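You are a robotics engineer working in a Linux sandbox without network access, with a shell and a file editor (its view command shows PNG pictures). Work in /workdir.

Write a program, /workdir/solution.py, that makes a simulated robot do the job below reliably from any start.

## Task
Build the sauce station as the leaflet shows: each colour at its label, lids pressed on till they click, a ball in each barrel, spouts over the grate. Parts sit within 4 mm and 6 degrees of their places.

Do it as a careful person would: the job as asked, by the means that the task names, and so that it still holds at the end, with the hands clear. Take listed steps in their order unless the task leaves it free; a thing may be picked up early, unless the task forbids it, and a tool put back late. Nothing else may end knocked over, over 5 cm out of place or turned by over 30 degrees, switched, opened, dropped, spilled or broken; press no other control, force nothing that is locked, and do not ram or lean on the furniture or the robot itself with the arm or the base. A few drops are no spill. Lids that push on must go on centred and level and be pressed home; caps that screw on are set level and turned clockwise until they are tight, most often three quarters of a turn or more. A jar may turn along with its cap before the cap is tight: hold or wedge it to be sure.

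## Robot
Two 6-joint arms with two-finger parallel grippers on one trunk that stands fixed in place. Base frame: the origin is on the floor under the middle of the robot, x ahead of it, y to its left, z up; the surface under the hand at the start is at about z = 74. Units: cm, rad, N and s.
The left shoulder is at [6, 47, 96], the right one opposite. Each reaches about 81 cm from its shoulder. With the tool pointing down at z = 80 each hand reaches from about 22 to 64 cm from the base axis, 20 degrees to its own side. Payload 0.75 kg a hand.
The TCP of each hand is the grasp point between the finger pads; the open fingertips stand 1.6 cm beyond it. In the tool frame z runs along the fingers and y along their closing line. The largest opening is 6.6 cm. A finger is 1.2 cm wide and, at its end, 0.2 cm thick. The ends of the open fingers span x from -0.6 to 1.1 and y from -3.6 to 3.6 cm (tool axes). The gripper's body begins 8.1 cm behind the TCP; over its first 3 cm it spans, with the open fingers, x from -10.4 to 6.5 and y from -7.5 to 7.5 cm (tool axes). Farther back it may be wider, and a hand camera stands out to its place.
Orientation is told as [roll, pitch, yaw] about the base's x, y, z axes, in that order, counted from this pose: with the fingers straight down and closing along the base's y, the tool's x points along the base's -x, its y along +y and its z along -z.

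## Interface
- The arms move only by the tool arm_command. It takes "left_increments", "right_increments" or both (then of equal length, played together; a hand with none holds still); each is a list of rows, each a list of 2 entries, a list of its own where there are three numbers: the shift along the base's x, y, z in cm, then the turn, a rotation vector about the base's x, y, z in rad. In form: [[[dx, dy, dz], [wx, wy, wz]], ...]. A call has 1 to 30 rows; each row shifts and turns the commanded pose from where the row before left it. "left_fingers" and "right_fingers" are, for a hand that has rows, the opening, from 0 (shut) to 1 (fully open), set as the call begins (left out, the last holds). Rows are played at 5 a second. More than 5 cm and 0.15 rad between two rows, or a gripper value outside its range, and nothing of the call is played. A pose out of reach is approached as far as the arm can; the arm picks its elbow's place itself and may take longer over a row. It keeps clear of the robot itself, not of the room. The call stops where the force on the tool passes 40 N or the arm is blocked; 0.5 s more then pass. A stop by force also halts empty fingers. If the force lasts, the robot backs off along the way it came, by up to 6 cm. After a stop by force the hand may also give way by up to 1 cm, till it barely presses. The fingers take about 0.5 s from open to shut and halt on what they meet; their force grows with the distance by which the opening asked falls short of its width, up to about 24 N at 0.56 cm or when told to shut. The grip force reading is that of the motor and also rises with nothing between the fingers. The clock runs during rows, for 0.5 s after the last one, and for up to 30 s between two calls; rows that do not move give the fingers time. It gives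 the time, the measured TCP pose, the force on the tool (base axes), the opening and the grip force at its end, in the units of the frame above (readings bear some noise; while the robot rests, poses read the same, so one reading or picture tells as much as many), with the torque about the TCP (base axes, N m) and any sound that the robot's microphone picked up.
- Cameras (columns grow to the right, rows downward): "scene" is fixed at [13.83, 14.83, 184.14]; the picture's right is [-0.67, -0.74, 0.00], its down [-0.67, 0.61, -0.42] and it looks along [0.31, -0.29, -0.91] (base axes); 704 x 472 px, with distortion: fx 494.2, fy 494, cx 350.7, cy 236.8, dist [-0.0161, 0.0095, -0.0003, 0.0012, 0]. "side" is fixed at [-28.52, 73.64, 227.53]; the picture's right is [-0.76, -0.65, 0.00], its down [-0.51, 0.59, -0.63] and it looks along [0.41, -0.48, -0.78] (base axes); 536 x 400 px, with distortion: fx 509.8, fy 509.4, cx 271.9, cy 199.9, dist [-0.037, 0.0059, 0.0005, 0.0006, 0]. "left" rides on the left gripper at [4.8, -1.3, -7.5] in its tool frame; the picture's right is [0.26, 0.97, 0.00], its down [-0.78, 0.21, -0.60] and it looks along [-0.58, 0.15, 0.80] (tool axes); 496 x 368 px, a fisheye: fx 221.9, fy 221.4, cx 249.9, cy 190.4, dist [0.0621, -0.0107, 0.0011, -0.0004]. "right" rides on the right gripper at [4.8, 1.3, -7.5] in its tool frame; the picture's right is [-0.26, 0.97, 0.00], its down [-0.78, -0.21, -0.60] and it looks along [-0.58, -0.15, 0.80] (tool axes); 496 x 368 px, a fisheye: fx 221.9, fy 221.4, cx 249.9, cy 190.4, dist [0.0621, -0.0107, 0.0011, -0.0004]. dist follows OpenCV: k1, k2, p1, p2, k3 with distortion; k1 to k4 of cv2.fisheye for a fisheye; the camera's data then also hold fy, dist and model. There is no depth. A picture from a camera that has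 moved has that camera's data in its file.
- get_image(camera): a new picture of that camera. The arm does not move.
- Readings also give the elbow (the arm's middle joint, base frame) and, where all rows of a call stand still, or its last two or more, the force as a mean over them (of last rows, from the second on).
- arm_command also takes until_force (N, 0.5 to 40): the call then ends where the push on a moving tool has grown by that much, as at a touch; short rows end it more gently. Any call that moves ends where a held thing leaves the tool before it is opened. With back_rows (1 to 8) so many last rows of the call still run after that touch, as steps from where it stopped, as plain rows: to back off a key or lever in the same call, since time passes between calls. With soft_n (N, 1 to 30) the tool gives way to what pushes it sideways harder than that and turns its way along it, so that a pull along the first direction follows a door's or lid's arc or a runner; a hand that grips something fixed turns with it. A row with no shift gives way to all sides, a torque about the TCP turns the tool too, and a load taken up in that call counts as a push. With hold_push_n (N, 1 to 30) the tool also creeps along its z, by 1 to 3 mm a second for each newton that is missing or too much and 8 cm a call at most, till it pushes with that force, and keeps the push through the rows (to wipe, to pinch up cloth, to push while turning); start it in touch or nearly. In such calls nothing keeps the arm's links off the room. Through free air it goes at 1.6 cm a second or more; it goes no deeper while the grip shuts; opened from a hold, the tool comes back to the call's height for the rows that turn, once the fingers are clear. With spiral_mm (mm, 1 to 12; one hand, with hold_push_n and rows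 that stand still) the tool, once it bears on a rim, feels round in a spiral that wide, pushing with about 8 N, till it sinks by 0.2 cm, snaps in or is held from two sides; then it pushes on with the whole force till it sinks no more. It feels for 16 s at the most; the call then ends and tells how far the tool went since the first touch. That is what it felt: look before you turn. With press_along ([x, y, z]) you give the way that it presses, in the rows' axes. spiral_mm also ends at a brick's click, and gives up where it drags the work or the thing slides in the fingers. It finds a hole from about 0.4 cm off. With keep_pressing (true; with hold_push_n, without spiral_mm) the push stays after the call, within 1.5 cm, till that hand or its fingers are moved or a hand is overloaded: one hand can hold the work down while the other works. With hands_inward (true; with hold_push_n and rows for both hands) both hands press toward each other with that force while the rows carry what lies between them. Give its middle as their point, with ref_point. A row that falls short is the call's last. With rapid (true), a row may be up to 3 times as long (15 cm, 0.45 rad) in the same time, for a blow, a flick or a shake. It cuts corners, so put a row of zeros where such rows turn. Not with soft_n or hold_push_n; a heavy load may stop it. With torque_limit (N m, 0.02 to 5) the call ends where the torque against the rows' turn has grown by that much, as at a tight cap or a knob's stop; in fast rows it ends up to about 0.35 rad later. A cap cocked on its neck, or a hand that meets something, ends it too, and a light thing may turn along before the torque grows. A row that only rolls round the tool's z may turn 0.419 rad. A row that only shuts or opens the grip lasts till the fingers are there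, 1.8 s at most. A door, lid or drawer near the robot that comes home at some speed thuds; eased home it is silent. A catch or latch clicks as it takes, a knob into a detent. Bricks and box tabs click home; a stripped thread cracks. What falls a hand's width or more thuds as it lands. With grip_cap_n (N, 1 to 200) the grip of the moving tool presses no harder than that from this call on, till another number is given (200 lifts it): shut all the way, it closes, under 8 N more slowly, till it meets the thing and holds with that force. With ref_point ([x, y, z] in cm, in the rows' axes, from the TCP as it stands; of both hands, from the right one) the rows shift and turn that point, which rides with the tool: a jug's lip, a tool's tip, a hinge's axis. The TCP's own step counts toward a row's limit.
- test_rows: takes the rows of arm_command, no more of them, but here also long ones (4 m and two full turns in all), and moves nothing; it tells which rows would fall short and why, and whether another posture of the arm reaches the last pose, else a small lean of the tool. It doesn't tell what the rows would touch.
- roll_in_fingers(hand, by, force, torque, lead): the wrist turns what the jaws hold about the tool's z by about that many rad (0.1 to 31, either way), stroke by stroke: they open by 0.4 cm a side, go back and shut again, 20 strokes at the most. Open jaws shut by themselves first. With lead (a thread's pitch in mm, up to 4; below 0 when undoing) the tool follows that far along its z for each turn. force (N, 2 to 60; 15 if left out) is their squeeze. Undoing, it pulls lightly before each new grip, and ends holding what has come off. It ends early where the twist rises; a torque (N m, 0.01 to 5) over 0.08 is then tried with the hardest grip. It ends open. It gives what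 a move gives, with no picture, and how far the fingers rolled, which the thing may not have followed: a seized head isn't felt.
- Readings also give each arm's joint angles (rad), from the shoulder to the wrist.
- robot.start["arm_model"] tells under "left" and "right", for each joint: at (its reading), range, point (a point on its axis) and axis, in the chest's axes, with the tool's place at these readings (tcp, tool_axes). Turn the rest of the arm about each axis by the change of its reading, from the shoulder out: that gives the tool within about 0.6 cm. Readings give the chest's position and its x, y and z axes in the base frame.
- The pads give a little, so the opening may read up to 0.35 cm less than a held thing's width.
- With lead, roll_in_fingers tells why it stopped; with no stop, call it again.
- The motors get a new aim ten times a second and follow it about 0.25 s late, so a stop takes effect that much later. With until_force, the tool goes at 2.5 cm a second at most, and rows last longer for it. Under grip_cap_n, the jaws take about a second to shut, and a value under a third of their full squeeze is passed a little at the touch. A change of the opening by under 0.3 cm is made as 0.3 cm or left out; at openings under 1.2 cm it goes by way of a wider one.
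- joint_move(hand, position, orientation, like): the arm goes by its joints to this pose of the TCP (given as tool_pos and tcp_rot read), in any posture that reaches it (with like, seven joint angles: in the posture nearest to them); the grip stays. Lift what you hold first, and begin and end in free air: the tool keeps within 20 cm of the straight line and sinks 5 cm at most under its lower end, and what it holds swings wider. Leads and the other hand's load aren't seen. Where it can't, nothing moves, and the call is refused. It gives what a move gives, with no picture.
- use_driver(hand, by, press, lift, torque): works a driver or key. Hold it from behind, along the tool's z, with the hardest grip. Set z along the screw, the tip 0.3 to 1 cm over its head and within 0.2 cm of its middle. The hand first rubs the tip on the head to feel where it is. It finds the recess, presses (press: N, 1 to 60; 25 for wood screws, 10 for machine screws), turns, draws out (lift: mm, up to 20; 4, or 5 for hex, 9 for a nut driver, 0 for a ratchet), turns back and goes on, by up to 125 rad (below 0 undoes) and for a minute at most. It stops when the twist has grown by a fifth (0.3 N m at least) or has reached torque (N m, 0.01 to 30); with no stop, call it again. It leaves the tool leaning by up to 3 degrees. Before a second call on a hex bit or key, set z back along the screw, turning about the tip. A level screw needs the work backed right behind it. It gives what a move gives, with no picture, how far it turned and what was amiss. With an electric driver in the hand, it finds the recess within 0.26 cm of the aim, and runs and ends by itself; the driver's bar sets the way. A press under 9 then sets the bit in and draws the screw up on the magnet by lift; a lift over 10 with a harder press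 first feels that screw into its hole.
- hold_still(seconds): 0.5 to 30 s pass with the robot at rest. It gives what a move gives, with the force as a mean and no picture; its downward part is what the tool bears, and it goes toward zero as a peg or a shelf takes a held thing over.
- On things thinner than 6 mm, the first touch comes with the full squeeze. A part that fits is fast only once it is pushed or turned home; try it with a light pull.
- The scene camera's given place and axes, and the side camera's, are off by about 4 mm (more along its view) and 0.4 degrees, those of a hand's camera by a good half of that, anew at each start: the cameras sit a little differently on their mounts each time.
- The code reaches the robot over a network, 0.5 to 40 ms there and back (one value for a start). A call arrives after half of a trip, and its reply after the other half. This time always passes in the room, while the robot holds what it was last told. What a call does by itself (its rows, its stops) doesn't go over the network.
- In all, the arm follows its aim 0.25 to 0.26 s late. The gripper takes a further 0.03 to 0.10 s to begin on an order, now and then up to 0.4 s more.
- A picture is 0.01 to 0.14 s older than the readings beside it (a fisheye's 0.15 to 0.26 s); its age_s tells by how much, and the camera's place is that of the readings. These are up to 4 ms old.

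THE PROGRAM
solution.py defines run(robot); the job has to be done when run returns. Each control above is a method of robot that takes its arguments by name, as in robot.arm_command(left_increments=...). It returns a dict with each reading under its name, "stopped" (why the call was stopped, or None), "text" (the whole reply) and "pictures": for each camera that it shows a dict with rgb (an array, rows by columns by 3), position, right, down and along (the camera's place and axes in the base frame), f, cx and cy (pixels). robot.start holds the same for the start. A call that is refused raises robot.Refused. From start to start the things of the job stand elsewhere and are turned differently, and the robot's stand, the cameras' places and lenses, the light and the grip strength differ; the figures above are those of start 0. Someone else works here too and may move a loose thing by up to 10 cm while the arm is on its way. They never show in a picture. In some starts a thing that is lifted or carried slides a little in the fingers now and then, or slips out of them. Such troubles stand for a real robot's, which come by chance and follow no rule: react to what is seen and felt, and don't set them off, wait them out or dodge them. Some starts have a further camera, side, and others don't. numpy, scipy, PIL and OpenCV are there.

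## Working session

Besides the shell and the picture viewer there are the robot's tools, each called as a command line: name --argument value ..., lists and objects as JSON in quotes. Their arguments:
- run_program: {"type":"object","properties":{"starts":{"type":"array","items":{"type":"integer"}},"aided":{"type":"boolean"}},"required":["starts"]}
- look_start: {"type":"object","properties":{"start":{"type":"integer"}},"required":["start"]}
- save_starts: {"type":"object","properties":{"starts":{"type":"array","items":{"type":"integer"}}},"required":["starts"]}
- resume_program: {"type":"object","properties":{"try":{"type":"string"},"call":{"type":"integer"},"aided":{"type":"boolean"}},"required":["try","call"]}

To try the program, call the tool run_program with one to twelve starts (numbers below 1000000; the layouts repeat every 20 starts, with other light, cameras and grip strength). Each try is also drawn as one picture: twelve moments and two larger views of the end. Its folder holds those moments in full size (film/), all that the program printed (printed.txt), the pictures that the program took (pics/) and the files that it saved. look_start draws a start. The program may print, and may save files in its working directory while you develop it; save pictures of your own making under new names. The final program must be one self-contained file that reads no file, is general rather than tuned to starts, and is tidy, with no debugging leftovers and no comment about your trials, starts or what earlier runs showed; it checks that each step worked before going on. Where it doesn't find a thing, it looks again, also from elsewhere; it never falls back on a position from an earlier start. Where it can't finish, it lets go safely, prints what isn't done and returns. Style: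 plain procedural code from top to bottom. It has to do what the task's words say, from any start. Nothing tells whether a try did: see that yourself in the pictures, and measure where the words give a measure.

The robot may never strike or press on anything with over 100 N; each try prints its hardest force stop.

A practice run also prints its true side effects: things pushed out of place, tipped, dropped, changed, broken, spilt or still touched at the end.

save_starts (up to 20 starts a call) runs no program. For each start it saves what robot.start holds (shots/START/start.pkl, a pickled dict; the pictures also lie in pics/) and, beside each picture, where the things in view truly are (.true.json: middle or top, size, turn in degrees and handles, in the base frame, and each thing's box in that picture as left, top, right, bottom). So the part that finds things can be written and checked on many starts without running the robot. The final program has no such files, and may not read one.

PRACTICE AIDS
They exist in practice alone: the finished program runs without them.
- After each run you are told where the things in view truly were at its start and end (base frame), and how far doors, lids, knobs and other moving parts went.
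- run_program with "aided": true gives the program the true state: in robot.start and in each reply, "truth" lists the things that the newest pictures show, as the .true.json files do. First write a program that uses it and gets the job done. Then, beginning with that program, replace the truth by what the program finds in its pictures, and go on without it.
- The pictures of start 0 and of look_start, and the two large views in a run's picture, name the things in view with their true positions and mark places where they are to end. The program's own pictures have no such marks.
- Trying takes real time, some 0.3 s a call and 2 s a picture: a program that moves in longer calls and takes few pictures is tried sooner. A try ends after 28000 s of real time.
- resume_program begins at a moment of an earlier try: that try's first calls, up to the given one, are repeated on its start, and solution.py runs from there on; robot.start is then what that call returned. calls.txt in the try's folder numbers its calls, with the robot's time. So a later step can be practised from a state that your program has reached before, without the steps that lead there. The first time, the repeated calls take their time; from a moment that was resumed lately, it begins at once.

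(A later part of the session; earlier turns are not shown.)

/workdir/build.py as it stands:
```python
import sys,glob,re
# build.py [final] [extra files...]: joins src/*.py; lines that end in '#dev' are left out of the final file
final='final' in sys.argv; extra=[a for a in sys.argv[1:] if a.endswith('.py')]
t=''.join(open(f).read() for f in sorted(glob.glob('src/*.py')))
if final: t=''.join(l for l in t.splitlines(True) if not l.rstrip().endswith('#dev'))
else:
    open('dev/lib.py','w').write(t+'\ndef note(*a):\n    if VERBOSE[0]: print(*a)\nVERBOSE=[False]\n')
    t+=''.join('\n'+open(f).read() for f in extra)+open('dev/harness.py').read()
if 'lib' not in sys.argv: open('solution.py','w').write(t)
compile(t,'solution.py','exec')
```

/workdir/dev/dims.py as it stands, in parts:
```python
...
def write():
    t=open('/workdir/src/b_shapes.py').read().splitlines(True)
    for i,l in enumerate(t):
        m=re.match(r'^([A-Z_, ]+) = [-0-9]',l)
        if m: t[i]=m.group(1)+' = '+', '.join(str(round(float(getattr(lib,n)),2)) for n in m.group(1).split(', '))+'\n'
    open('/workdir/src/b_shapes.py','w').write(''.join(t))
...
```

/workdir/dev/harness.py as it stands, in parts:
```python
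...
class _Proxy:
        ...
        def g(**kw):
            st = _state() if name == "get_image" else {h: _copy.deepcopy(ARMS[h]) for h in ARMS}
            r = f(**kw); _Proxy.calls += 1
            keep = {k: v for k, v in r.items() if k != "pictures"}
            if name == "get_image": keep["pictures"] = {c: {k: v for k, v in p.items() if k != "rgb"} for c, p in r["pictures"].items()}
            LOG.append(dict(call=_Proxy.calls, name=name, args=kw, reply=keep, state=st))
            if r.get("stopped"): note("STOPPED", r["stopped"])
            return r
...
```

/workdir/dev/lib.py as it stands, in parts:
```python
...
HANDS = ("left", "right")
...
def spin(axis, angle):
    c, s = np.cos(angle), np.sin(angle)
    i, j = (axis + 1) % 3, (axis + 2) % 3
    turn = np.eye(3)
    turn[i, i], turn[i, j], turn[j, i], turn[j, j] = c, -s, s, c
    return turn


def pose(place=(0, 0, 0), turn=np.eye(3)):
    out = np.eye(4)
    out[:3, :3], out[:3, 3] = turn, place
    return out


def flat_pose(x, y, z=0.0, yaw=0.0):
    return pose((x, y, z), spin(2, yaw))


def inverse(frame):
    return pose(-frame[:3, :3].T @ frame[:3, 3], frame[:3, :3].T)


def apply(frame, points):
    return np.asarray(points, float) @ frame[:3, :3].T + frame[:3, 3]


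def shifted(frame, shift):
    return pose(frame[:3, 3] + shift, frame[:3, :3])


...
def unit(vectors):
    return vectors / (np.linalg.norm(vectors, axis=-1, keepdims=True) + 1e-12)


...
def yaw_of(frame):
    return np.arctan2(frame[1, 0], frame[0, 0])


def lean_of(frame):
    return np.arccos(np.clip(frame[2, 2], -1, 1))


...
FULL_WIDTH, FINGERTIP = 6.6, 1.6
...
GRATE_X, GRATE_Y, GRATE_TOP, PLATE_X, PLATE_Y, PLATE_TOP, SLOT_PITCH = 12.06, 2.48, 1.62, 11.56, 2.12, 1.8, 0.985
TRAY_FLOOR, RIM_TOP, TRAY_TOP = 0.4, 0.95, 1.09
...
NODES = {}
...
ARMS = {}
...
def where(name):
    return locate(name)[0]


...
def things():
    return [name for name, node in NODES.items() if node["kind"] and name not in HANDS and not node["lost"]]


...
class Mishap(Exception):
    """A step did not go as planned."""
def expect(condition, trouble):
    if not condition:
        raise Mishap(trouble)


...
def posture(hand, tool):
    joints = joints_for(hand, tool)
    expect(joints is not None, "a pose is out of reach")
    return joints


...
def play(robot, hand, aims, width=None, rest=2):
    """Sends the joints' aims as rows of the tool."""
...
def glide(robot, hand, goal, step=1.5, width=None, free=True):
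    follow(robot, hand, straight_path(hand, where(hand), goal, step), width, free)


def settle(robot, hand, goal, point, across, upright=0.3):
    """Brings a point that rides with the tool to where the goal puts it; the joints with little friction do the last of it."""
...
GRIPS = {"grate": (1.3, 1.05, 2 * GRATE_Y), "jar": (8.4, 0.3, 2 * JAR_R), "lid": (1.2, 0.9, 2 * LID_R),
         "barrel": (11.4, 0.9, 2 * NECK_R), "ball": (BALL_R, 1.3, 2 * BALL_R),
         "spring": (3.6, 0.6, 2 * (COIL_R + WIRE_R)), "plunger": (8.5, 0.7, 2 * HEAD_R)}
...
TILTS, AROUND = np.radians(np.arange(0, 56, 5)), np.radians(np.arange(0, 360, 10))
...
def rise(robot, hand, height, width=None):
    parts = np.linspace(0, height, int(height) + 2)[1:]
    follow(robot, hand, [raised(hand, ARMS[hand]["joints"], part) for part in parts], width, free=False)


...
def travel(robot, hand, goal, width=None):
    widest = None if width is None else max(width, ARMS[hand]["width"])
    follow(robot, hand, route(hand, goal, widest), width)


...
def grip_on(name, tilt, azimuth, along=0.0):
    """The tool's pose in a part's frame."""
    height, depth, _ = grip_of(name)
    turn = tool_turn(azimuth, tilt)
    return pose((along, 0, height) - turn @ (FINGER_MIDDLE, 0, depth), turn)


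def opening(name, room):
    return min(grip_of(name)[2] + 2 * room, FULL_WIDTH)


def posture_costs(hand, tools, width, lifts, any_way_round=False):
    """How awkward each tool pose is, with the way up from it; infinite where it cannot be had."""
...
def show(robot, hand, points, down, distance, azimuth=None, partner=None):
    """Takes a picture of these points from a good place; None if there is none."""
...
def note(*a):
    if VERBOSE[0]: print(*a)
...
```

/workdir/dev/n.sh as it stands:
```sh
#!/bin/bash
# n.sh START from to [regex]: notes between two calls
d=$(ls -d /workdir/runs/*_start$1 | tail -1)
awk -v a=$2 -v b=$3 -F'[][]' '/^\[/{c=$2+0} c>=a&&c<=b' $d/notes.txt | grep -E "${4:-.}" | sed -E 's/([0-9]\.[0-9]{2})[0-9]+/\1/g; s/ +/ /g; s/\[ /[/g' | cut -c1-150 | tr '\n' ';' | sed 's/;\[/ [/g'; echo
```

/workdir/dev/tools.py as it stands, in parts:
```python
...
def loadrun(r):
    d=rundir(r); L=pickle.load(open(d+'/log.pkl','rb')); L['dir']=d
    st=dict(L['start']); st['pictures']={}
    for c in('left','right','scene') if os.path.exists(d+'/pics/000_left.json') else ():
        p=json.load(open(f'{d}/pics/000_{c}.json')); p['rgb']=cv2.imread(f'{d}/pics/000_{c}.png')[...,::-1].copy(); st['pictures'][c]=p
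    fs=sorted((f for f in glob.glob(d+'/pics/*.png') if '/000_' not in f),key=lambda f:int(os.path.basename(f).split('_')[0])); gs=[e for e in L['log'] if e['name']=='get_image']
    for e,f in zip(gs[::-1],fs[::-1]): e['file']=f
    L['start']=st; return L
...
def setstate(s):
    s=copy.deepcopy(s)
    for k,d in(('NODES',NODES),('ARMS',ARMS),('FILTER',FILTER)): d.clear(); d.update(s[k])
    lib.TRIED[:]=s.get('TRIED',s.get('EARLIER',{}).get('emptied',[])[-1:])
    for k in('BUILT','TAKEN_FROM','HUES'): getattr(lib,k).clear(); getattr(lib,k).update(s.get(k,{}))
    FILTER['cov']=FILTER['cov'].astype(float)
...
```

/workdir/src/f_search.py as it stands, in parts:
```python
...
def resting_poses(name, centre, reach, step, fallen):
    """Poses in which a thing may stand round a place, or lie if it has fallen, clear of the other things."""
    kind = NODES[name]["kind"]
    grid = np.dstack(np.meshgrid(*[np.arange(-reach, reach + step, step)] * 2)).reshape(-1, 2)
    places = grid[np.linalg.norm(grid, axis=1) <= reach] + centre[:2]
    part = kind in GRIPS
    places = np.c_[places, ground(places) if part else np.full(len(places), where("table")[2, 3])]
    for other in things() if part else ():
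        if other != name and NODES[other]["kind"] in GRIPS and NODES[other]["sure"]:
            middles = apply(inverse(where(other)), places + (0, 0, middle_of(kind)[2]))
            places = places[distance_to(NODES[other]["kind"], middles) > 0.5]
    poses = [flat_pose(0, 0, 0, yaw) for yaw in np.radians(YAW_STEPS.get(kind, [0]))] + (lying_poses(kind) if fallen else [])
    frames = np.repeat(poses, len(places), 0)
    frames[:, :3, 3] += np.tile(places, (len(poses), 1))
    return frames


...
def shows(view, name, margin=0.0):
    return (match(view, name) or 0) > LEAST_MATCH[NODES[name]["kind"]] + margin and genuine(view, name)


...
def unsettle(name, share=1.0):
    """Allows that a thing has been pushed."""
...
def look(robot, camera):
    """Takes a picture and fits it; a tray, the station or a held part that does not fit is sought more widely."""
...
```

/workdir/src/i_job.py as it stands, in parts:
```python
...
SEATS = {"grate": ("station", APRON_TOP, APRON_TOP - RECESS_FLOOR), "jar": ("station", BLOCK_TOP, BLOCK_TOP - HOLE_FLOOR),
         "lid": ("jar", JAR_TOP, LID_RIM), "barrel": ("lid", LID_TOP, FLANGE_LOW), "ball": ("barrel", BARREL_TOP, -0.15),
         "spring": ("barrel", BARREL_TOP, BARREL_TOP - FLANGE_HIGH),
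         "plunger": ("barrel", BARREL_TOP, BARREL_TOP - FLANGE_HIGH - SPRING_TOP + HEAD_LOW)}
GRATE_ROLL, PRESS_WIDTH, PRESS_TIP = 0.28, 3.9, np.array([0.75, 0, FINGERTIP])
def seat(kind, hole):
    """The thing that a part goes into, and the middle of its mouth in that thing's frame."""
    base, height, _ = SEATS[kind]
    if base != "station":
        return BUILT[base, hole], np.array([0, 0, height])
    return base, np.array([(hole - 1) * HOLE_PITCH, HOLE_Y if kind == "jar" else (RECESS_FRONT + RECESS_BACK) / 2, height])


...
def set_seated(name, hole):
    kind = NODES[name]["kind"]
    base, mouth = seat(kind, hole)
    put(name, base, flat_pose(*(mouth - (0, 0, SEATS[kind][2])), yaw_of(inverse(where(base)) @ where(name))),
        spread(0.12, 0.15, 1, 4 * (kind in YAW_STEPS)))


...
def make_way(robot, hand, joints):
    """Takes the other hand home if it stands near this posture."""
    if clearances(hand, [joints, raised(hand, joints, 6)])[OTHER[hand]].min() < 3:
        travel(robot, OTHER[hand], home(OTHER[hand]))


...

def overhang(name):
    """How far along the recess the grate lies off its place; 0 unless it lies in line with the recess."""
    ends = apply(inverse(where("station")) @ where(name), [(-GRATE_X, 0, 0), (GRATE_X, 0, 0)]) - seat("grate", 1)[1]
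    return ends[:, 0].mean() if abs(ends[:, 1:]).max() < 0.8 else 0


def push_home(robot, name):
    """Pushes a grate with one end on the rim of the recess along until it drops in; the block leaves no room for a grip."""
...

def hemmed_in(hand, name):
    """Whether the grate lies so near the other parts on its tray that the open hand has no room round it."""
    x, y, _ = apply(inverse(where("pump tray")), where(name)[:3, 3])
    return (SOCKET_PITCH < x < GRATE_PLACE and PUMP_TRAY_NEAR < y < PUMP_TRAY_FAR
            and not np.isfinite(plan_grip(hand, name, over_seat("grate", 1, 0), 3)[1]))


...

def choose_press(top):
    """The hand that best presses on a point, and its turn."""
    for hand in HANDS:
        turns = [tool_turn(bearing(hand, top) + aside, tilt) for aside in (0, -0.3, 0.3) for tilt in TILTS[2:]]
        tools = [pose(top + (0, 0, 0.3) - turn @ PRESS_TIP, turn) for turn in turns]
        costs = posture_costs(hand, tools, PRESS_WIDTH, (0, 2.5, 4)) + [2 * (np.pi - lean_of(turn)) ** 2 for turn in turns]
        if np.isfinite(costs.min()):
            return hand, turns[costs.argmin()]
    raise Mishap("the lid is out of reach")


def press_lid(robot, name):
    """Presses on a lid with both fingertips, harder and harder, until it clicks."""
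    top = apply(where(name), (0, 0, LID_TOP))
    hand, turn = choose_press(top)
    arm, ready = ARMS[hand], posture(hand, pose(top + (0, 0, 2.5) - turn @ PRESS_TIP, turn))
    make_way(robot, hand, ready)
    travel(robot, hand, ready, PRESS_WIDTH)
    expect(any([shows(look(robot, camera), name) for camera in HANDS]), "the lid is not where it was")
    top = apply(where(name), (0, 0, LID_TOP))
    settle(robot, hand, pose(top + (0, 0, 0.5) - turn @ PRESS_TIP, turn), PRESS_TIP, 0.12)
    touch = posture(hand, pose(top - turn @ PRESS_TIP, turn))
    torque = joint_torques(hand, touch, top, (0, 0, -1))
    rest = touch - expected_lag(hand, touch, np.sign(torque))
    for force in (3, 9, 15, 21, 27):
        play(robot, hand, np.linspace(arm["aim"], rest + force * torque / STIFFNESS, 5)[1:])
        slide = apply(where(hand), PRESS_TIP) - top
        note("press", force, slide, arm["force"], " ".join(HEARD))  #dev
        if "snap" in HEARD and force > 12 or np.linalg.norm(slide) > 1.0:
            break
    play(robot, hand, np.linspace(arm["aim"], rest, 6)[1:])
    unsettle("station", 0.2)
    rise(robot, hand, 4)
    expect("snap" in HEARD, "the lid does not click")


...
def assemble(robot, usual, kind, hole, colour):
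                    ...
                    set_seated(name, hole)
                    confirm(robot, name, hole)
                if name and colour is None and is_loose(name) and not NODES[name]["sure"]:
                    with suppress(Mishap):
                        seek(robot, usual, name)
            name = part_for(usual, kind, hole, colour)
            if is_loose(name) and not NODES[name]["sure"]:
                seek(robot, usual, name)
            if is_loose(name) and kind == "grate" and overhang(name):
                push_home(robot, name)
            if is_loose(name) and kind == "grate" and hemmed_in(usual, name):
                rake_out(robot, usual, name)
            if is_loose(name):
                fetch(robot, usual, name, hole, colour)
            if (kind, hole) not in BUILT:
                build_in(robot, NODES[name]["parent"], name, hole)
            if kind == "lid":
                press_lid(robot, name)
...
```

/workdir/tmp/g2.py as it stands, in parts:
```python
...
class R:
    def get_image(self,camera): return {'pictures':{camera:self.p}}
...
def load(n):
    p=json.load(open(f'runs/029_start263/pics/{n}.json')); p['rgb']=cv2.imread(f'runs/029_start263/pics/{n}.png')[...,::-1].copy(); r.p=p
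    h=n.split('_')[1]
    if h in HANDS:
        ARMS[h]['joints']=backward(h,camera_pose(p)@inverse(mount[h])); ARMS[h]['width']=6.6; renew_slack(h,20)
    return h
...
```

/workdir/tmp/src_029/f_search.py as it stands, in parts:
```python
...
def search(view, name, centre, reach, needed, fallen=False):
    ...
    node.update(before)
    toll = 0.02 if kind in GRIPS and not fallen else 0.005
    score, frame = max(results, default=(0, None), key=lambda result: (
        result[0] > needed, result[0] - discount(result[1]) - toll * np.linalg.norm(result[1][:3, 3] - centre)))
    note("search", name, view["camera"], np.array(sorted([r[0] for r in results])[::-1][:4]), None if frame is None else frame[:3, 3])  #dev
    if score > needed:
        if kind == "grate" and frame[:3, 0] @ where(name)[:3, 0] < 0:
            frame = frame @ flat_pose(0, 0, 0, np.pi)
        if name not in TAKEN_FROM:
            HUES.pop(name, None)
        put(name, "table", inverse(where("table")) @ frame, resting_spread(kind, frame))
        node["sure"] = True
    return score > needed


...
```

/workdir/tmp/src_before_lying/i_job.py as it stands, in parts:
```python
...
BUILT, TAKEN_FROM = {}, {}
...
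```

```bash
cd /workdir && cat dev/ed.py && cp -r src tmp/src_before_wipe && ./py - <<'E'
from ed import *
import re
p='src/f_search.py'; t=open(p).read()
old='''    for other in things() if part else ():
        if other != name and NODES[other]["kind"] in GRIPS and NODES[other]["sure"]:
'''
new='''    if name not in TAKEN_FROM:
        places = places[places[:, 2] < where("table")[2, 3] + RIM_TOP]
'''+old
assert old in t; open(p,'w').write(t.replace(old,new))
p='src/i_job.py'; t=open(p).read()
a=t.index('def overhang(name):'); b=t.index('def hemmed_in(')
t=t[:a]+'''def on_rim(name):
    """Whether the grate lies about in line with its recess, where the block leaves no room for a grip."""
    ends = apply(inverse(where("station")) @ where(name), [(-GRATE_X, 0, 0), (GRATE_X, 0, 0)]) - seat("grate", 1)[1]
    return (abs(ends) < (GRATE_X + 10, 2.5, 0.8)).all()


def draw_home(robot, name):
    """Presses the shut fingertips on that end of the grate which is farther off its place, and draws it there."""
    facing = np.sign(where(name)[:3, 0] @ where("station")[:3, 0])
    spots = np.array([(x, -0.6, PLATE_TOP) for x in (-8, 8)])
    places = spots + seat("grate", 1)[1] - (0, 0, SEATS["grate"][2])
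    spots[:, :2] *= facing
    end = np.linalg.norm(apply(where(name), spots) - apply(where("station"), places), axis=1).argmax()
    hand, turn = choose_press(apply(where(name), spots[end]), 0)
    ready = posture(hand, pose(apply(where(name), spots[end]) + (0, 0, 4) - turn @ PRESS_TIP, turn))
    make_way(robot, hand, ready)
    travel(robot, hand, ready, FULL_WIDTH)
    expect(shows(look(robot, hand), "station"), "the station is not where it was")
    start, goal = (pose(point - turn @ PRESS_TIP, turn)
                   for point in (apply(where(name), spots[end]), apply(where("station"), places[end])))
    play(robot, hand, [], 0, rest=4)
    settle(robot, hand, shifted(start, (0, 0, 0.6)), PRESS_TIP, 0.15)
    way = unit((goal - start)[:3, 3] * (1, 1, 0))
    note("draw", hand, end, np.degrees(np.pi - lean_of(turn)), (inverse(where("station")) @ where(name))[:3, 3], (goal - start)[:3, 3])  #dev
    for tool in (start, shifted(goal, 0.3 * way)):
        glide(robot, hand, shifted(tool, (0, 0, -0.8)), 0.3, free=False)
        note("drawn", (where(hand) - tool)[:3, 3], ARMS[hand]["force"])  #dev
    rise(robot, hand, 4)
    set_seated(name, 1)
    for pushed, share in ((name, 1), ("station", 0.3)):
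        unsettle(pushed, share)
    show(robot, hand, apply(where("station"), places), 1.2, 18)
    confirm(robot, name, 1)


'''+t[b:]
t=t.replace('''kind == "grate" and overhang(name):
                push_home(robot, name)''','''kind == "grate" and on_rim(name):
                draw_home(robot, name)''')
t=t.replace('def choose_press(top):','def choose_press(top, width):').replace('costs = posture_costs(hand, tools, PRESS_WIDTH, (0, 2.5, 4))','costs = posture_costs(hand, tools, width, (0, 2.5, 4))').replace('hand, turn = choose_press(top)','hand, turn = choose_press(top, PRESS_WIDTH)').replace('raise Mishap("the lid is out of reach")','raise Mishap("the part to be pressed is out of reach")')
open(p,'w').write(t)
E
cat > dev/x_rim2.py <<'E'
STEPS = STEPS[:1]
_job = run; _SHIFT = [np.zeros(3)]; _over = over_seat; _letgo = let_go; _confirm = confirm
def over_seat(kind, hole, gap, turn=0.0):
    x, y, yaw = _SHIFT[0]
    frame = shifted(_over(kind, hole, gap, turn), where("station")[:3, :2] @ (x, y) + (0, 0, 0.45 * _SHIFT[0].any()))
    return pose(frame[:3, 3], spin(2, yaw) @ frame[:3, :3])
def let_go(robot, hand, name):
    _letgo(robot, hand, name); _SHIFT[0] = np.zeros(3)
def _truth(robot, tag):
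    for c in ("scene", "left", "right"):
        tt = robot.get_image(camera=c).get("truth", [])
        s = [t for t in tt if "station" in t["name"]]; g = [t for t in tt if "grate" in t["name"]]
        if s and g:
            b = inverse(where("station")) @ where("grate")
            print(tag, c, apply(inverse(flat_pose(*s[0]["centre"][:2], 74, np.radians(s[0]["yaw"]))), g[0]["centre"]), round((g[0]["yaw"] - s[0]["yaw"] + 90) % 180 - 90, 1), "believed", b[:3, 3], round((np.degrees(yaw_of(b)) + 90) % 180 - 90, 1))
            return
def confirm(robot, name, hole):
    try: _confirm(robot, name, hole)
    finally: _truth(robot, "confirm")
def run(robot):
    r = np.random.default_rng(int(robot.start["pictures"]["scene"]["rgb"].sum()))
    yaw = r.uniform(-0.07, 0.07); _SHIFT[0] = np.array([r.uniform(-3, 3), r.uniform(-1.0, 0.6 - 12 * abs(yaw)), yaw])
    print("shift", _SHIFT[0])
    _job(robot)
E
python build.py dev/x_rim2.py
```

```text
def sub(f,a,b,n=1):
    f='/workdir/src/'+f+'.py' if '/' not in f else f
    t=open(f).read(); assert a in t,(f,a); assert n==0 or t.count(a)==n,(f,a,t.count(a)); open(f,'w').write(t.replace(a,b))
def swap(f,name,new):
    """replace a whole top-level function"""
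    import re
    f='/workdir/src/'+f+'.py'; t=open(f).read(); a=t.index('def '+name+'('); m=re.search(r'\n\n\n(?=\S)',t[a:]); b=a+m.start()+1 if m else len(t)
    open(f,'w').write(t[:a]+new.strip('\n')+'\n'+t[b:] if new else t[:a]+t[b+2:])
```

run_program --starts '[1,8,10,11]' --aided true

```text
start 1: the program ran to its end; ended at 293 s after 161 calls; force stops 0; side effects: none; picture: runs/039_start1/film.png
truly, at the start (base frame, cm): sauce station middle [43.6, -4.4, 77.3], turned -88.0 degrees; brown sauce jar middle [53.8, 17.5, 79.4], turned -90.0 degrees; pump barrel middle [40.7, -24.7, 80.4], turned -87.0 degrees; valve ball middle [34.8, 33.2, 75.2], turned -90.0 degrees; pump spring middle [33.2, -25.7, 76.6], turned -87.0 degrees; brown plunger middle [52.0, -37.3, 79.1], turned -87.0 degrees; yellow sauce jar middle [53.8, 34.9, 79.4], turned -90.0 degrees; pump barrel middle [41.0, -31.3, 80.4], turned -87.0 degrees; valve ball middle [34.8, 26.2, 75.2], turned -90.0 degrees; pump spring middle [33.5, -32.1, 76.6], turned -87.0 degrees; yellow plunger middle [51.3, -24.1, 79.1], turned -87.0 degrees; red sauce jar middle [53.8, 26.2, 79.4], turned -90.0 degrees; pump barrel middle [41.4, -37.9, 80.4], turned -87.0 degrees; valve ball middle [34.8, 19.2, 75.2], turned -90.0 degrees; pump spring middle [33.9, -38.4, 76.6], turned -87.0 degrees; red plunger middle [51.6, -30.7, 79.1], turned -87.0 degrees
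truly, at the end (base frame, cm): sauce station middle [36.3, -2.5, 77.3], turned -86.0 degrees; brown sauce jar middle [53.8, 17.5, 79.4], turned -90.0 degrees; pump barrel middle [40.8, -24.3, 80.4], turned -87.0 degrees; valve ball middle [34.8, 33.2, 75.2], turned -90.0 degrees; pump spring middle [33.3, -25.2, 76.6], turned -87.0 degrees; brown plunger middle [52.1, -36.9, 79.0], turned -87.0 degrees; yellow sauce jar middle [53.8, 34.9, 79.4], turned -90.0 degrees; pump barrel middle [41.2, -30.9, 80.4], turned -87.0 degrees; valve ball middle [34.8, 26.2, 75.2], turned -90.0 degrees; pump spring middle [33.7, -31.6, 76.6], turned -87.0 degrees; yellow plunger middle [51.3, -23.7, 79.0], turned -86.0 degrees; red sauce jar middle [53.8, 26.2, 79.4], turned -90.0 degrees; pump barrel middle [41.6, -37.5, 80.4], turned -87.0 degrees; valve ball middle [34.8, 19.2, 75.2], turned -90.0 degrees; pump spring middle [34.1, -37.9, 76.6], turned -87.0 degrees; red plunger middle [51.7, -30.3, 79.0], turned -86.0 degrees
shift [ 2.44 -0.78  0.03]
mishap 85 grate the grate does not sit right
mishap 106 grate the grate does not sit right
mishap 122 grate the grate does not sit right
mishap 138 grate the grate does not sit right
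The sauce station is built.
calls 161 real 159 cpu 26

start 8: the program ran to its end; ended at 223 s after 93 calls; force stops 0; side effects: none; picture: runs/039_start8/film.png
truly, at the start (base frame, cm): sauce station middle [46.7, -3.8, 77.3], turned -89.0 degrees; brown sauce jar middle [54.3, 16.9, 79.4], turned -89.0 degrees; pump barrel middle [42.3, -26.5, 80.4], turned -94.0 degrees; valve ball middle [35.0, 32.3, 75.2], turned -89.0 degrees; pump spring middle [34.8, -26.5, 76.6], turned -94.0 degrees; brown plunger middle [52.1, -40.4, 79.1], turned -94.0 degrees; yellow sauce jar middle [54.0, 34.3, 79.4], turned -89.0 degrees; pump barrel middle [41.9, -33.1, 80.4], turned -94.0 degrees; valve ball middle [35.1, 25.3, 75.2], turned -89.0 degrees; pump spring middle [34.4, -32.9, 76.6], turned -94.0 degrees; yellow plunger middle [53.0, -27.2, 79.1], turned -94.0 degrees; red sauce jar middle [54.1, 25.6, 79.4], turned -89.0 degrees; pump barrel middle [41.5, -39.7, 80.4], turned -94.0 degrees; valve ball middle [35.2, 18.3, 75.2], turned -89.0 degrees; pump spring middle [34.0, -39.3, 76.6], turned -94.0 degrees; red plunger middle [52.5, -33.8, 79.1], turned -94.0 degrees
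truly, at the end (base frame, cm): sauce station middle [40.3, -2.5, 77.3], turned -83.0 degrees; brown sauce jar middle [54.3, 16.9, 79.4], turned -89.0 degrees; pump barrel middle [42.3, -26.1, 80.4], turned -94.0 degrees; valve ball middle [35.0, 32.3, 75.2], turned -89.0 degrees; pump spring middle [34.8, -26.0, 76.6], turned -93.0 degrees; brown plunger middle [52.1, -39.9, 79.0], turned -94.0 degrees; yellow sauce jar middle [54.0, 34.3, 79.4], turned -89.0 degrees; pump barrel middle [41.9, -32.7, 80.4], turned -94.0 degrees; valve ball middle [35.1, 25.3, 75.2], turned -89.0 degrees; pump spring middle [34.4, -32.4, 76.6], turned -93.0 degrees; yellow plunger middle [52.9, -26.7, 79.0], turned -93.0 degrees; red sauce jar middle [54.1, 25.6, 79.4], turned -89.0 degrees; pump barrel middle [41.5, -39.2, 80.4], turned -94.0 degrees; valve ball middle [35.2, 18.3, 75.2], turned -89.0 degrees; pump spring middle [34.0, -38.8, 76.6], turned -93.0 degrees; red plunger middle [52.5, -33.3, 79.0], turned -94.0 degrees
shift [-0.31 -0.49 -0.  ]
The sauce station is built.
calls 93 real 110 cpu 17

start 10: the program ran to its end; ended at 209 s after 93 calls; force stops 0; side effects: none; picture: runs/039_start10/film.png
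truly, at the start (base frame, cm): sauce station middle [43.7, -4.5, 77.3], turned -86.0 degrees; brown sauce jar middle [48.8, 17.5, 79.4], turned -90.0 degrees; pump barrel middle [37.1, -25.5, 80.4], turned -84.0 degrees; valve ball middle [29.8, 33.2, 75.2], turned -90.0 degrees; pump spring middle [29.7, -26.8, 76.6], turned -84.0 degrees; brown plunger middle [49.1, -37.4, 79.1], turned -84.0 degrees; yellow sauce jar middle [48.8, 34.9, 79.4], turned -90.0 degrees; pump barrel middle [37.8, -32.0, 80.4], turned -84.0 degrees; valve ball middle [29.8, 26.2, 75.2], turned -90.0 degrees; pump spring middle [30.4, -33.2, 76.6], turned -84.0 degrees; yellow plunger middle [47.6, -24.3, 79.1], turned -84.0 degrees; red sauce jar middle [48.8, 26.2, 79.4], turned -90.0 degrees; pump barrel middle [38.5, -38.6, 80.4], turned -84.0 degrees; valve ball middle [29.8, 19.2, 75.2], turned -90.0 degrees; pump spring middle [31.1, -39.5, 76.6], turned -84.0 degrees; red plunger middle [48.4, -30.9, 79.1], turned -84.0 degrees
truly, at the end (base frame, cm): sauce station middle [39.6, -3.7, 77.3], turned -85.0 degrees; brown sauce jar middle [48.8, 17.5, 79.4], turned -90.0 degrees; pump barrel middle [37.0, -25.0, 80.4], turned -84.0 degrees; valve ball middle [29.8, 33.2, 75.2], turned -90.0 degrees; pump spring middle [29.6, -26.2, 76.6], turned -84.0 degrees; brown plunger middle [49.0, -36.6, 79.0], turned -88.0 degrees; yellow sauce jar middle [48.8, 34.9, 79.4], turned -90.0 degrees; pump barrel middle [37.7, -31.5, 80.4], turned -84.0 degrees; valve ball middle [29.8, 26.2, 75.2], turned -90.0 degrees; pump spring middle [30.3, -32.6, 76.6], turned -84.0 degrees; yellow plunger middle [47.5, -23.7, 79.0], turned -85.0 degrees; red sauce jar middle [48.8, 26.2, 79.4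], turned -90.0 degrees; pump barrel middle [38.5, -38.1, 80.4], turned -84.0 degrees; valve ball middle [29.8, 19.2, 75.2], turned -90.0 degrees; pump spring middle [31.0, -38.9, 76.6], turned -84.0 degrees; red plunger middle [48.2, -29.9, 79.0], turned -90.0 degrees
shift [ 0.02 -0.45 -0.05]
The sauce station is built.
calls 93 real 111 cpu 19

start 11: the program ran to its end; ended at 383 s after 146 calls; force stops 0; side effects: none; picture: runs/039_start11/film.png
truly, at the start (base frame, cm): sauce station middle [41.3, -3.7, 77.3], turned -96.0 degrees; brown sauce jar middle [56.2, 17.2, 79.4], turned -91.0 degrees; pump barrel middle [42.5, -26.6, 80.4], turned -97.0 degrees; valve ball middle [37.4, 33.1, 75.2], turned -91.0 degrees; pump spring middle [35.0, -26.2, 76.6], turned -97.0 degrees; brown plunger middle [51.4, -41.1, 79.1], turned -97.0 degrees; yellow sauce jar middle [56.4, 34.6, 79.4], turned -91.0 degrees; pump barrel middle [41.6, -33.2, 80.4], turned -97.0 degrees; valve ball middle [37.3, 26.1, 75.2], turned -91.0 degrees; pump spring middle [34.2, -32.6, 76.6], turned -97.0 degrees; yellow plunger middle [53.0, -28.0, 79.1], turned -97.0 degrees; red sauce jar middle [56.3, 25.9, 79.4], turned -91.0 degrees; pump barrel middle [40.8, -39.7, 80.4], turned -97.0 degrees; valve ball middle [37.3, 19.1, 75.2], turned -91.0 degrees; pump spring middle [33.4, -38.9, 76.6], turned -97.0 degrees; red plunger middle [52.2, -34.5, 79.1], turned -97.0 degrees
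truly, at the end (base frame, cm): sauce station middle [38.6, -4.2, 77.3], turned -77.0 degrees; brown sauce jar middle [56.2, 17.2, 79.4], turned -91.0 degrees; pump barrel middle [42.5, -26.6, 80.4], turned -97.0 degrees; valve ball middle [37.4, 33.1, 75.2], turned -91.0 degrees; pump spring middle [35.0, -26.2, 76.6], turned -97.0 degrees; brown plunger middle [51.4, -41.1, 79.1], turned -97.0 degrees; yellow sauce jar middle [56.4, 34.6, 79.4], turned -91.0 degrees; pump barrel middle [41.6, -33.2, 80.4], turned -97.0 degrees; valve ball middle [37.3, 26.1, 75.2], turned -91.0 degrees; pump spring middle [34.2, -32.6, 76.6], turned -97.0 degrees; yellow plunger middle [53.0, -28.0, 79.1], turned -97.0 degrees; red sauce jar middle [56.3, 25.9, 79.4], turned -91.0 degrees; pump barrel middle [40.8, -39.7, 80.4], turned -97.0 degrees; valve ball middle [37.3, 19.1, 75.2], turned -91.0 degrees; pump spring middle [33.4, -38.9, 76.6], turned -97.0 degrees; red plunger middle [52.2, -34.5, 79.1], turned -97.0 degrees
shift [ 0.21  0.5  -0.01]
mishap 98 grate the grate is out of reach
mishap 102 grate the grate is out of reach
mishap 106 grate the grate is out of reach
mishap 110 grate the grate is out of reach
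mishap 114 grate the grate is out of reach
mishap 118 grate the grate is out of reach
mishap 122 grate the grate is out of reach
mishap 126 grate the grate is out of reach
mishap 130 grate the grate is out of reach
mishap 134 grate the grate is out of reach
mishap 138 grate the grate is out of reach
mishap 142 grate the grate is out of reach
Stopped because the grate is out of reach. Steps not done: grate.
calls 146 real 201 cpu 63
```

```bash
cd /workdir && dev/n.sh 1 70 161 'draw|placed|MISHAP|lowered'; dev/n.sh 8 70 161 'draw|placed|MISHAP|lowered';  dev/n.sh 10 70 161 'draw|placed|MISHAP|lowered'; dev/n.sh 11 0 104 ; cat dev/see.py | head -40; ./py - <<'E'
import pickle
L=pickle.load(open('runs/039_start1/log.pkl','rb'))['log']
for e in L[-12:]:
    if e['name']=='get_image': print(e['call'],e['args'],[t['name'] for t in e['reply'].get('truth',[])])
E
```

```text
[77] lowered 0.36 [-0.16 0.11 -0.04] 15.87 [82] placed grate [-0.85 -2.45 0.33] 0.25 -177.54 [85] MISHAP grate the grate does not sit right [96] draw left 0 10. [2.44 -5.57 1.53] [1.21 2.58 -0.37] [97] drawn [0.06 -0.18 0.22] [-2.8 6.1 15. ] [98] drawn [0.16 -0.38 0.23] [2.9 -5.7 -0.7] [103] placed grate [-0.1 -0.96 0.4 ] 1.56 179.23 [106] MISHAP grate the grate does not sit right [112] draw left 1 20. [0.87 -4.69 1.6 ] [0.19 0.84 -0.58] [113] drawn [0.16 -0.12 -0.14] [-3.4 6.5 9.8] [114] drawn [-0.09 -0.64 0.46] [3.8 -13.6 0. ] [119] placed grate [-0.05 -0.63 0.36] 1.73 179.36 [122] MISHAP grate the grate does not sit right [128] draw left 1 20. [0.56 -4.59 1.55] [0.09 0.52 -0.55] [129] drawn [0.17 -0.19 -0.1 ] [-2.9 8.1 6.2] [130] drawn [-0.07 -0.52 0.43] [5.5 -16. 0. ] [135] placed grate [0.01 -0.55 0.34] 1.43 179.56 [138] MISHAP grate the grate does not sit right [146] draw left 1 20. [0.48 -4.54 1.53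] [0.04 0.44 -0.52] [147] drawn [0.08 -0.2 -0.09] [2. -3.6 10.8] [148] drawn [-0.13 -0.51 0.49] [5. -14.5 0.5] [153] placed grate [0. -0.06 -0.06] 0.92 179.96;
[79] lowered 0.36 [-0.04 -0.14 -0.13] 16.05 [84] placed grate [-0.08 0.03 0.14] 1.39 -177.38;
[79] lowered 0.36 [0.03 -0.03 -0.17] 15.93 [84] placed grate [-0.37 -0.06 0.27] 0.25 178.03;
[6] search jar tray scene camera [0.86 0.86 0.86 0.86] [38.07 26.35 74. ] [6] search pump tray scene camera [0.71 0.71 0.71 0.71] [42.15 -32.49 74. ] [6] search station scene camera [0.64 0.64 0.64 0.49] [41.54 -3.13 74. ] [14] slots 8.79 [16] slots 3.26 [20] station 0.78 (41.3-3.5j) -95.87 [28] drag 1.68 [0.54 0.34 0.07] [-5.71 1.85 0. ] [10. -8.4 -3.5] [29] drag 3.35 [0.71 0.25 0.3 ] [-3.21 2.73 0. ] [-13.2 11.7 1.4] [30] drag 5.03 [0.08 -0.12 0.32] [-2.93 2.3 0. ] [-15.8 14.5 2.1] [31] drag 6.7 [0.16 0.06 0.01] [-2.36 2.49 0. ] [16.1 -14. -4.5] [32] dragged left 0 (-4.8+1.5j) 0.48 [-4.9 1.47 -0.08] (38.5-2.9j) -83.34 [35] astray left {'station': 0.09} 0. [35] search station left camera [0.64 0.64 0.64 0.64] [50.27 -5.5 74.07] [35] station 0.64 (50.3-5.5j) -96.87 [43] drag 1.67 [0.13 -0.51 -0.3 ] [-5.71 1.85 0. ] [8.5 3.5 -6. ] [44] drag 3.34 [-1.09 0.27 -0.64] [-9.52 2.81 0. ] [7.5 -5.1 4.4] [45] drag 5.01 [-0.83 0.72 -0.62] [-12.43 5.32 0. ] [6.2 -7.9 -8.5] [46] drag 6.69 [-1.73 1.05 -0.73] [-18.5 8.99 0. ] [19.6 -6.8 9.2] [47] drag 8.36 [-1.88 1.58 -0.21] [-25.1 14.51 0. ] [7.1 -19.9 3.1] [48] dragged right 1 (-9.5+3.1j) 0.48 [-4.43 0.48 0.11] (45.9-5j) -96.82 [51] station 0.81 (46.2-5j) -96.35 [59] drag 1.67 [0.02 0.04 -0.16] [-6. 0. -8.] [17. -13.3 0.7] [60] drag 3.34 [-0.83 -0.2 -0.33] [-8.9 -0.71 -8. ] [22.4 -16. -1.2] [61] drag 5.01 [-0.47 -0.12 -0.36] [-10.52 -1.14 -8. ] [21.6 -11.6 0.3] [62] drag 6.69 [-0.27 -0.11 -0.31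] [-11.47 -1.52 -8. ] [20. -9.6 1.5] [63] drag 8.36 [-0.34 -0.01 -0.39] [-12.67 -1.56 -8. ] [17.5 -8.9 -2.7] [64] drag 10.03 [0.02 0.17 -0.44] [-12.61 -0.97 -8. ] [19.1 -10. 0.7] [65] drag 11.7 [-0.08 0.49 -0.48] [-12.9 0.74 -8. ] [20.5 -15.7 -0.6] [66] dragged left 3 (-10+0j) 0 [-9.98 -0.47 0.38] (39-3.6j) -76.44 [69] station 0.68 (40.4-5.4j) -73.98 [77] drag 1.57 [0.23 -0.27 0.05] [-4.85 3.53 0. ] [15.8 5.6 -4.9] [78] drag 3.13 [-0.94 0.53 -0.15] [-8.16 5.38 0. ] [20.6 1.2 -5.5] [79] drag 4.7 [-0.83 0.75 -0.42] [-11.06 8.02 0. ] [19.4 -5.1 -2.1] [80] drag 4.7 [-0.66 0.65 -0.39] [-13.35 10.28 0. ] [5.1 -21.1 10.4] [81] drag 4.7 [-0.68 0.62 -0.4 ] [-15.73 12.45 0. ] [4.9 -22.7 8.7] [82] drag 4.7 [-0.45 0.51 -0.37] [-17.31 14.23 0. ] [11.2 -20.4 11. ] [83] dragged right 2 (-2.4+1.8j) 0.48 [-1.92 1.26 0.45] (38.8-3.8j) -77.32 [86] station 0.75 (38.8-4.3j) -77.28 [86] slid 0.63 [86] {0: 'brown', 1: 'yellow', 2: 'red'} [93] rake 3.12 0. 0 0.01 [94] rake down [-0.14 0.04 0.24] [95] raked [-0.26 -0.24 0.05] [-6.9 0.5 3.6] [98] slots 10.54 [98] slots 10.5 [98] slots 10.55 [98] slots 10.62 [98] slots 10.59 [98] slots 10.71 [98] slots 10.56 [98] slots 9.65 [98] slots 7.97 [98] slots 10.86 [98] slots 8.31 [98] search grate right camera [0.77 0.77 0.72 0.66] [42.7 -47.58 74.43] [98] plan grate right inf 20.05 1 [98] plan grate left inf 20.05 1 [98] MISHAP grate the grate is out of reach [102] slots 10.54 [102] slots 10.57 [102] slots 10.57 [102] slots 10.6 [102] slots 10.85 [102] slots 10.55 [102] slots 10.7 [102] slots 8.36 [102] slots 10.9 [102] slots 9.34 [102] slots 11.31 [102] search grate right camera [0.76 0.76 0.64 0.64] [42.66 -47.59 74.37] [102] plan grate right inf 20.05 1 [102] plan grate left inf 20.05 1 [102] MISHAP grate the grate is out of reach;
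from tools import *
# see.py RUN cols size item...   item = call[:thing[:half cm[:z]]][+]   (+ draws the fitted edges)
def atcall(L,c):
    return [e for e in L['log'] if e['name']=='get_image' and e['call']>=c][0]
def tile(L,item,size):
    over=item.endswith('+'); p=item.rstrip('+').split(':'); e=atcall(L,int(p[0])); setstate(e['state']); v=picture(L,e)
    if over: v['report']=observe(v)
    own=NODES[v['camera']]['parent']; c=np.array([v['cx'],v['cy']]); h=184
    if len(p)>1:
        n=p[1].replace('_',' '); pt=apply(where(n),(0,0,float(p[3])) if len(p)>3 else middle_of(NODES[n]['kind'])); loc=apply(inverse(where(v['camera'])),pt)
        c=project(v,loc); h=v['f']*(float(p[2]) if len(p)>2 else 6)/np.linalg.norm(loc)
    s=size/2/h; M=np.array([[s,0,size/2-s*c[0]],[0,s,size/2-s*c[1]]])
    im=cv2.warpAffine((255*(v['rgb'][...,::-1]/255.)**.75).astype(np.uint8),M,(size,size),flags=cv2.INTER_CUBIC)
    if over:
        for n,ed in visible_edges(v,things()).items():
            px,nr,w,_=edge_rows(v,relative(v,n)[0],*ed[:2]); off,wo=edge_offsets(v,px,nr,.7)
            for u,o,k in zip(px@M[:,:2].T+M[:,2],off,wo): cv2.circle(im,tuple(np.round(u*16).astype(int).tolist()),16,(0,255,0) if k>.1 and abs(o)<1.1 else (255,0,255),-1,cv2.LINE_AA,4)
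    im=(im[::-1,::-1] if own else im).copy(); cv2.putText(im,f"{e['call']} {v['camera'][:1]}",(4,16),0,.55,(0,255,255),1); return im
if __name__=='__main__':
    Ls={}; run_=sys.argv[1]; ims=[]
    for it in sys.argv[4:]:
        if it[0]=='@': run_=it[1:]; continue
        if run_ not in Ls: Ls[run_]=loadrun(run_)
        ims.append(tile(Ls[run_],it,int(sys.argv[3])))
    sheet(ims,int(sys.argv[2]))
151 {'camera': 'left'} ['sauce station', 'brown sauce jar', 'pump barrel', 'valve ball', 'pump spring', 'brown plunger', 'yellow sauce jar', 'pump barrel', 'valve ball', 'pump spring', 'yellow plunger', 'red sauce jar', 'pump barrel', 'valve ball', 'pump spring', 'red plunger']
152 {'camera': 'left'} ['sauce station', 'brown sauce jar', 'pump barrel', 'valve ball', 'pump spring', 'brown plunger', 'yellow sauce jar', 'pump barrel', 'valve ball', 'pump spring', 'yellow plunger', 'red sauce jar', 'pump barrel', 'valve ball', 'pump spring', 'red plunger']
153 {'camera': 'right'} ['sauce station', 'brown sauce jar', 'pump barrel', 'valve ball', 'pump spring', 'brown plunger', 'yellow sauce jar', 'pump barrel', 'valve ball', 'pump spring', 'yellow plunger', 'red sauce jar', 'pump barrel', 'valve ball', 'pump spring', 'red plunger']
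154 {'camera': 'scene'} ['sauce station', 'brown sauce jar', 'pump barrel', 'valve ball', 'pump spring', 'brown plunger', 'yellow sauce jar', 'pump barrel', 'valve ball', 'pump spring', 'yellow plunger', 'red sauce jar', 'pump barrel', 'valve ball', 'pump spring', 'red plunger']
155 {'camera': 'left'} ['sauce station', 'brown sauce jar', 'pump barrel', 'valve ball', 'pump spring', 'brown plunger', 'yellow sauce jar', 'pump barrel', 'valve ball', 'pump spring', 'yellow plunger', 'red sauce jar', 'pump barrel', 'valve ball', 'pump spring', 'red plunger']
156 {'camera': 'right'} ['sauce station', 'brown sauce jar', 'pump barrel', 'valve ball', 'pump spring', 'brown plunger', 'yellow sauce jar', 'pump barrel', 'valve ball', 'pump spring', 'yellow plunger', 'red sauce jar', 'pump barrel', 'valve ball', 'pump spring', 'red plunger']
```

```bash
cd /workdir && python build.py lib && cat dev/tools.py && ./py - <<'E'
from tools import *
L=loadrun('039_start11')
e=[e for e in L['log'] if e['name']=='get_image' and e['call']>=98][0]
setstate(e['state'])
np.set_printoptions(precision=2,suppress=True,linewidth=200)
for n in ('grate','pump tray','station'): print(n,where(n)[:3,3],np.degrees(yaw_of(where(n))),np.degrees(lean_of(where(n))))
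print((inverse(where('pump tray'))@where('grate'))[:3,3])
name='grate'
ways, around = np.array(list(product(TILTS - 0.35, np.linspace(-6, 6, 11)))), (0, np.pi)
grips = [grip_on(name, tilt, azimuth, along * np.cos(azimuth)) for tilt, along in ways for azimuth in around]
for hand in HANDS:
  for frame,room,lift in ((where(name),0.8,5),(over_seat('grate',1,-0.36),0.4,2.36)):
    c=posture_costs(hand, frame @ grips, opening(name, room), (0, 2.5, lift), False).reshape(len(ways), -1)
    print(hand,np.isfinite(c).sum(0),c.min(0))
    print(np.isfinite(c.min(1)).reshape(12,11).astype(int))
E
```

```text
import sys,pickle,json,glob,copy,time,os
sys.path.insert(0,'/workdir/dev')
import numpy as np, cv2
import lib
from lib import *
np.set_printoptions(precision=2,suppress=True,linewidth=220)
def rundir(r):
    return r if os.path.isdir(str(r)) else sorted(glob.glob(f'/workdir/runs/*_start{r}'))[-1]
def loadrun(r):
    d=rundir(r); L=pickle.load(open(d+'/log.pkl','rb')); L['dir']=d
    st=dict(L['start']); st['pictures']={}
    for c in('left','right','scene') if os.path.exists(d+'/pics/000_left.json') else ():
        p=json.load(open(f'{d}/pics/000_{c}.json')); p['rgb']=cv2.imread(f'{d}/pics/000_{c}.png')[...,::-1].copy(); st['pictures'][c]=p
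    fs=sorted((f for f in glob.glob(d+'/pics/*.png') if '/000_' not in f),key=lambda f:int(os.path.basename(f).split('_')[0])); gs=[e for e in L['log'] if e['name']=='get_image']
    for e,f in zip(gs[::-1],fs[::-1]): e['file']=f
    L['start']=st; return L
def picture(L,e):
    c=e['args']['camera']; p=dict(e['reply']['pictures'][c]); p['rgb']=cv2.imread(e['file'])[...,::-1].copy(); return prepare(p,c)
def getstate(): return copy.deepcopy(dict(NODES=NODES,ARMS=ARMS,FILTER=FILTER))
def setstate(s):
    s=copy.deepcopy(s)
    for k,d in(('NODES',NODES),('ARMS',ARMS),('FILTER',FILTER)): d.clear(); d.update(s[k])
    lib.TRIED[:]=s.get('TRIED',s.get('EARLIER',{}).get('emptied',[])[-1:])
    for k in('BUILT','TAKEN_FROM','HUES'): getattr(lib,k).clear(); getattr(lib,k).update(s.get(k,{}))
    FILTER['cov']=FILTER['cov'].astype(float)
def draw(view,names=None,s=2,crop=None,text=''):
    im=cv2.resize((255*(view['rgb'][...,::-1]/255.)**.7).astype(np.uint8),None,fx=s,fy=s,interpolation=cv2.INTER_CUBIC)
    own=NODES[view['camera']]['parent']; names=list(names or things())+([own] if own and ARMS[own]['width']>6.54 and not carried(own) else [])
    for n,e in visible_edges(view,names).items():
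        px,nr,w,_=edge_rows(view,relative(view,n)[0],*e[:2]); off,wo=edge_offsets(view,px,nr,.7)
        for u,o,k in zip(px,off,wo): cv2.circle(im,tuple(np.round(((u+.5)*s-.5)*16).astype(int)),13,(0,255,0) if k>.1 and abs(o)<1.1 else (255,0,255),-1,cv2.LINE_AA,4)
    if crop is not None:
        c=(project(view,apply(inverse(where(view['camera'])),crop[0]))*s).astype(int); h=crop[1]; im=cv2.copyMakeBorder(im,2000,2000,2000,2000,0)[2000+c[1]-h:2000+c[1]+h,2000+c[0]-h:2000+c[0]+h]
    im=(im[::-1,::-1] if own else im).copy(); cv2.putText(im,text,(4,16),0,.55,(0,255,255),1); return im
def sheet(ims,cols,out='/workdir/tmp/a.png'):
    ims=[cv2.resize(i,ims[0].shape[1::-1]) for i in ims]
    while len(ims)%cols: ims.append(ims[0]*0)
    cv2.imwrite(out,np.vstack([np.hstack(ims[i:i+cols]) for i in range(0,len(ims),cols)]))
def from_truth(T,sg=0.03):
    g=lambda n:sorted([t for t in T if n in t['name']],key=lambda t:-t['centre'][1])
    t=g('station')[0]; put('station','table',flat_pose(*t['centre'][:2],0,np.radians(t['yaw'])),spread(sg,0,0,.3),'station')
    for kind,n in(('jar tray','ball'),('pump tray','barrel')):
        b=np.array([t['centre'] for t in g(n)]); v=b[2]-b[0]
        if n=='barrel' and np.linalg.norm(b[0]+b[2]-2*b[1])>.5: b[2]=2*b[1]-b[0]; v=b[2]-b[0]
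        put(kind,'table',flat_pose(*b.mean(0)[:2],0,np.arctan2(v[1],v[0])),spread(sg,0,0,.3),kind)
    def add(name,kind,tray,c,z,yaw,s): put(name,tray,inverse(where(tray))@flat_pose(c[0],c[1],z,np.radians(yaw)),s,kind)
    for i in range(3):
        add(f'jar {i}','jar','jar tray',g('jar')[i]['centre'],74.4,0,spread(.05,0,0,0))
        add(f'ball {i}','ball','jar tray',g('ball')[i]['centre'],75.22-lib.BALL_R,0,spread(.05,.05,0,0))
        put(f'lid {i}','jar tray',flat_pose((i-1)*8.4,9.5,.4),spread(1,0,0,0),'lid')
        add(f'barrel {i}','barrel','pump tray',g('barrel')[i]['centre'],74.4,0,spread(.08,0,1,0))
        add(f'spring {i}','spring','pump tray',g('spring')[i]['centre'],74.4,g('spring')[i]['yaw'],spread(.05,0,0,1))
        t=g('plunger')[i]; put(f'plunger {i}','pump tray',flat_pose((i-1)*6.6,13.7,.4),spread(.15,.05,2,3),'plunger')
    put('grate','pump tray',flat_pose(13.9,3,.4,np.pi/2),spread(.6,0,0,2),'grate')
def replay(L,each=None,truth=True):
    begin(L['start']); first=True
    for e in L['log']:
        if e['name']!='get_image':
            old={h:ARMS[h]['joints'] for h in HANDS}; take_readings(e['reply'])
            for h in HANDS:
                d=40*np.linalg.norm(ARMS[h]['joints']-old[h])
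                if d>.05: renew_slack(h,d)
        else:
            v=picture(L,e)
            if first and truth: from_truth(e['reply']['truth'])
            first=False; t=time.time(); v['report']=observe(v); v['dt']=time.time()-t
            if each: each(v,e)
def loadold(run,s):
    O=pickle.load(open(f'/workdir/runs/{run}_start{s}/log.pkl','rb')); T=json.load(open(f'/workdir/shots/{s}/pics/000_scene.true.json'))['things']; log=[]
    fs=sorted((f for f in glob.glob(f'/workdir/runs/{run}_start{s}/pics/*.png') if '/000_' not in f),key=lambda f:int(os.path.basename(f).split('_')[0]))
    for i,(tag,c,r,rd) in enumerate(O):
        log+=[dict(name='arm_command',reply=rd),dict(name='get_image',call=int(os.path.basename(fs[i])[:3]),args=dict(camera=c),file=fs[i],reply=dict(truth=T,pictures={c:{k:v for k,v in r['pictures'][c].items() if k!='rgb'}}))]
    return dict(log=log,start=pickle.load(open(f'/workdir/shots/{s}/start.pkl','rb')))
def setdim(**k):
    for n,v in k.items(): setattr(lib,n,v)
    SHAPES.update(lib.make_shapes())Traceback (most recent call last):
  File "<stdin>", line 2, in <module>
  File "/workdir/dev/tools.py", line 10, in loadrun
    d=rundir(r); L=pickle.load(open(d+'/log.pkl','rb')); L['dir']=d
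  File "/workdir/dev/tools.py", line 8, in rundir
    return r if os.path.isdir(str(r)) else sorted(glob.glob(f'/workdir/runs/*_start{r}'))[-1]
                                           ~~~~~~~~~~~~~~~~~~~~~~~~~~~~~~~~~~~~~~~~~~~~~~^^^^
IndexError: list index out of range
```

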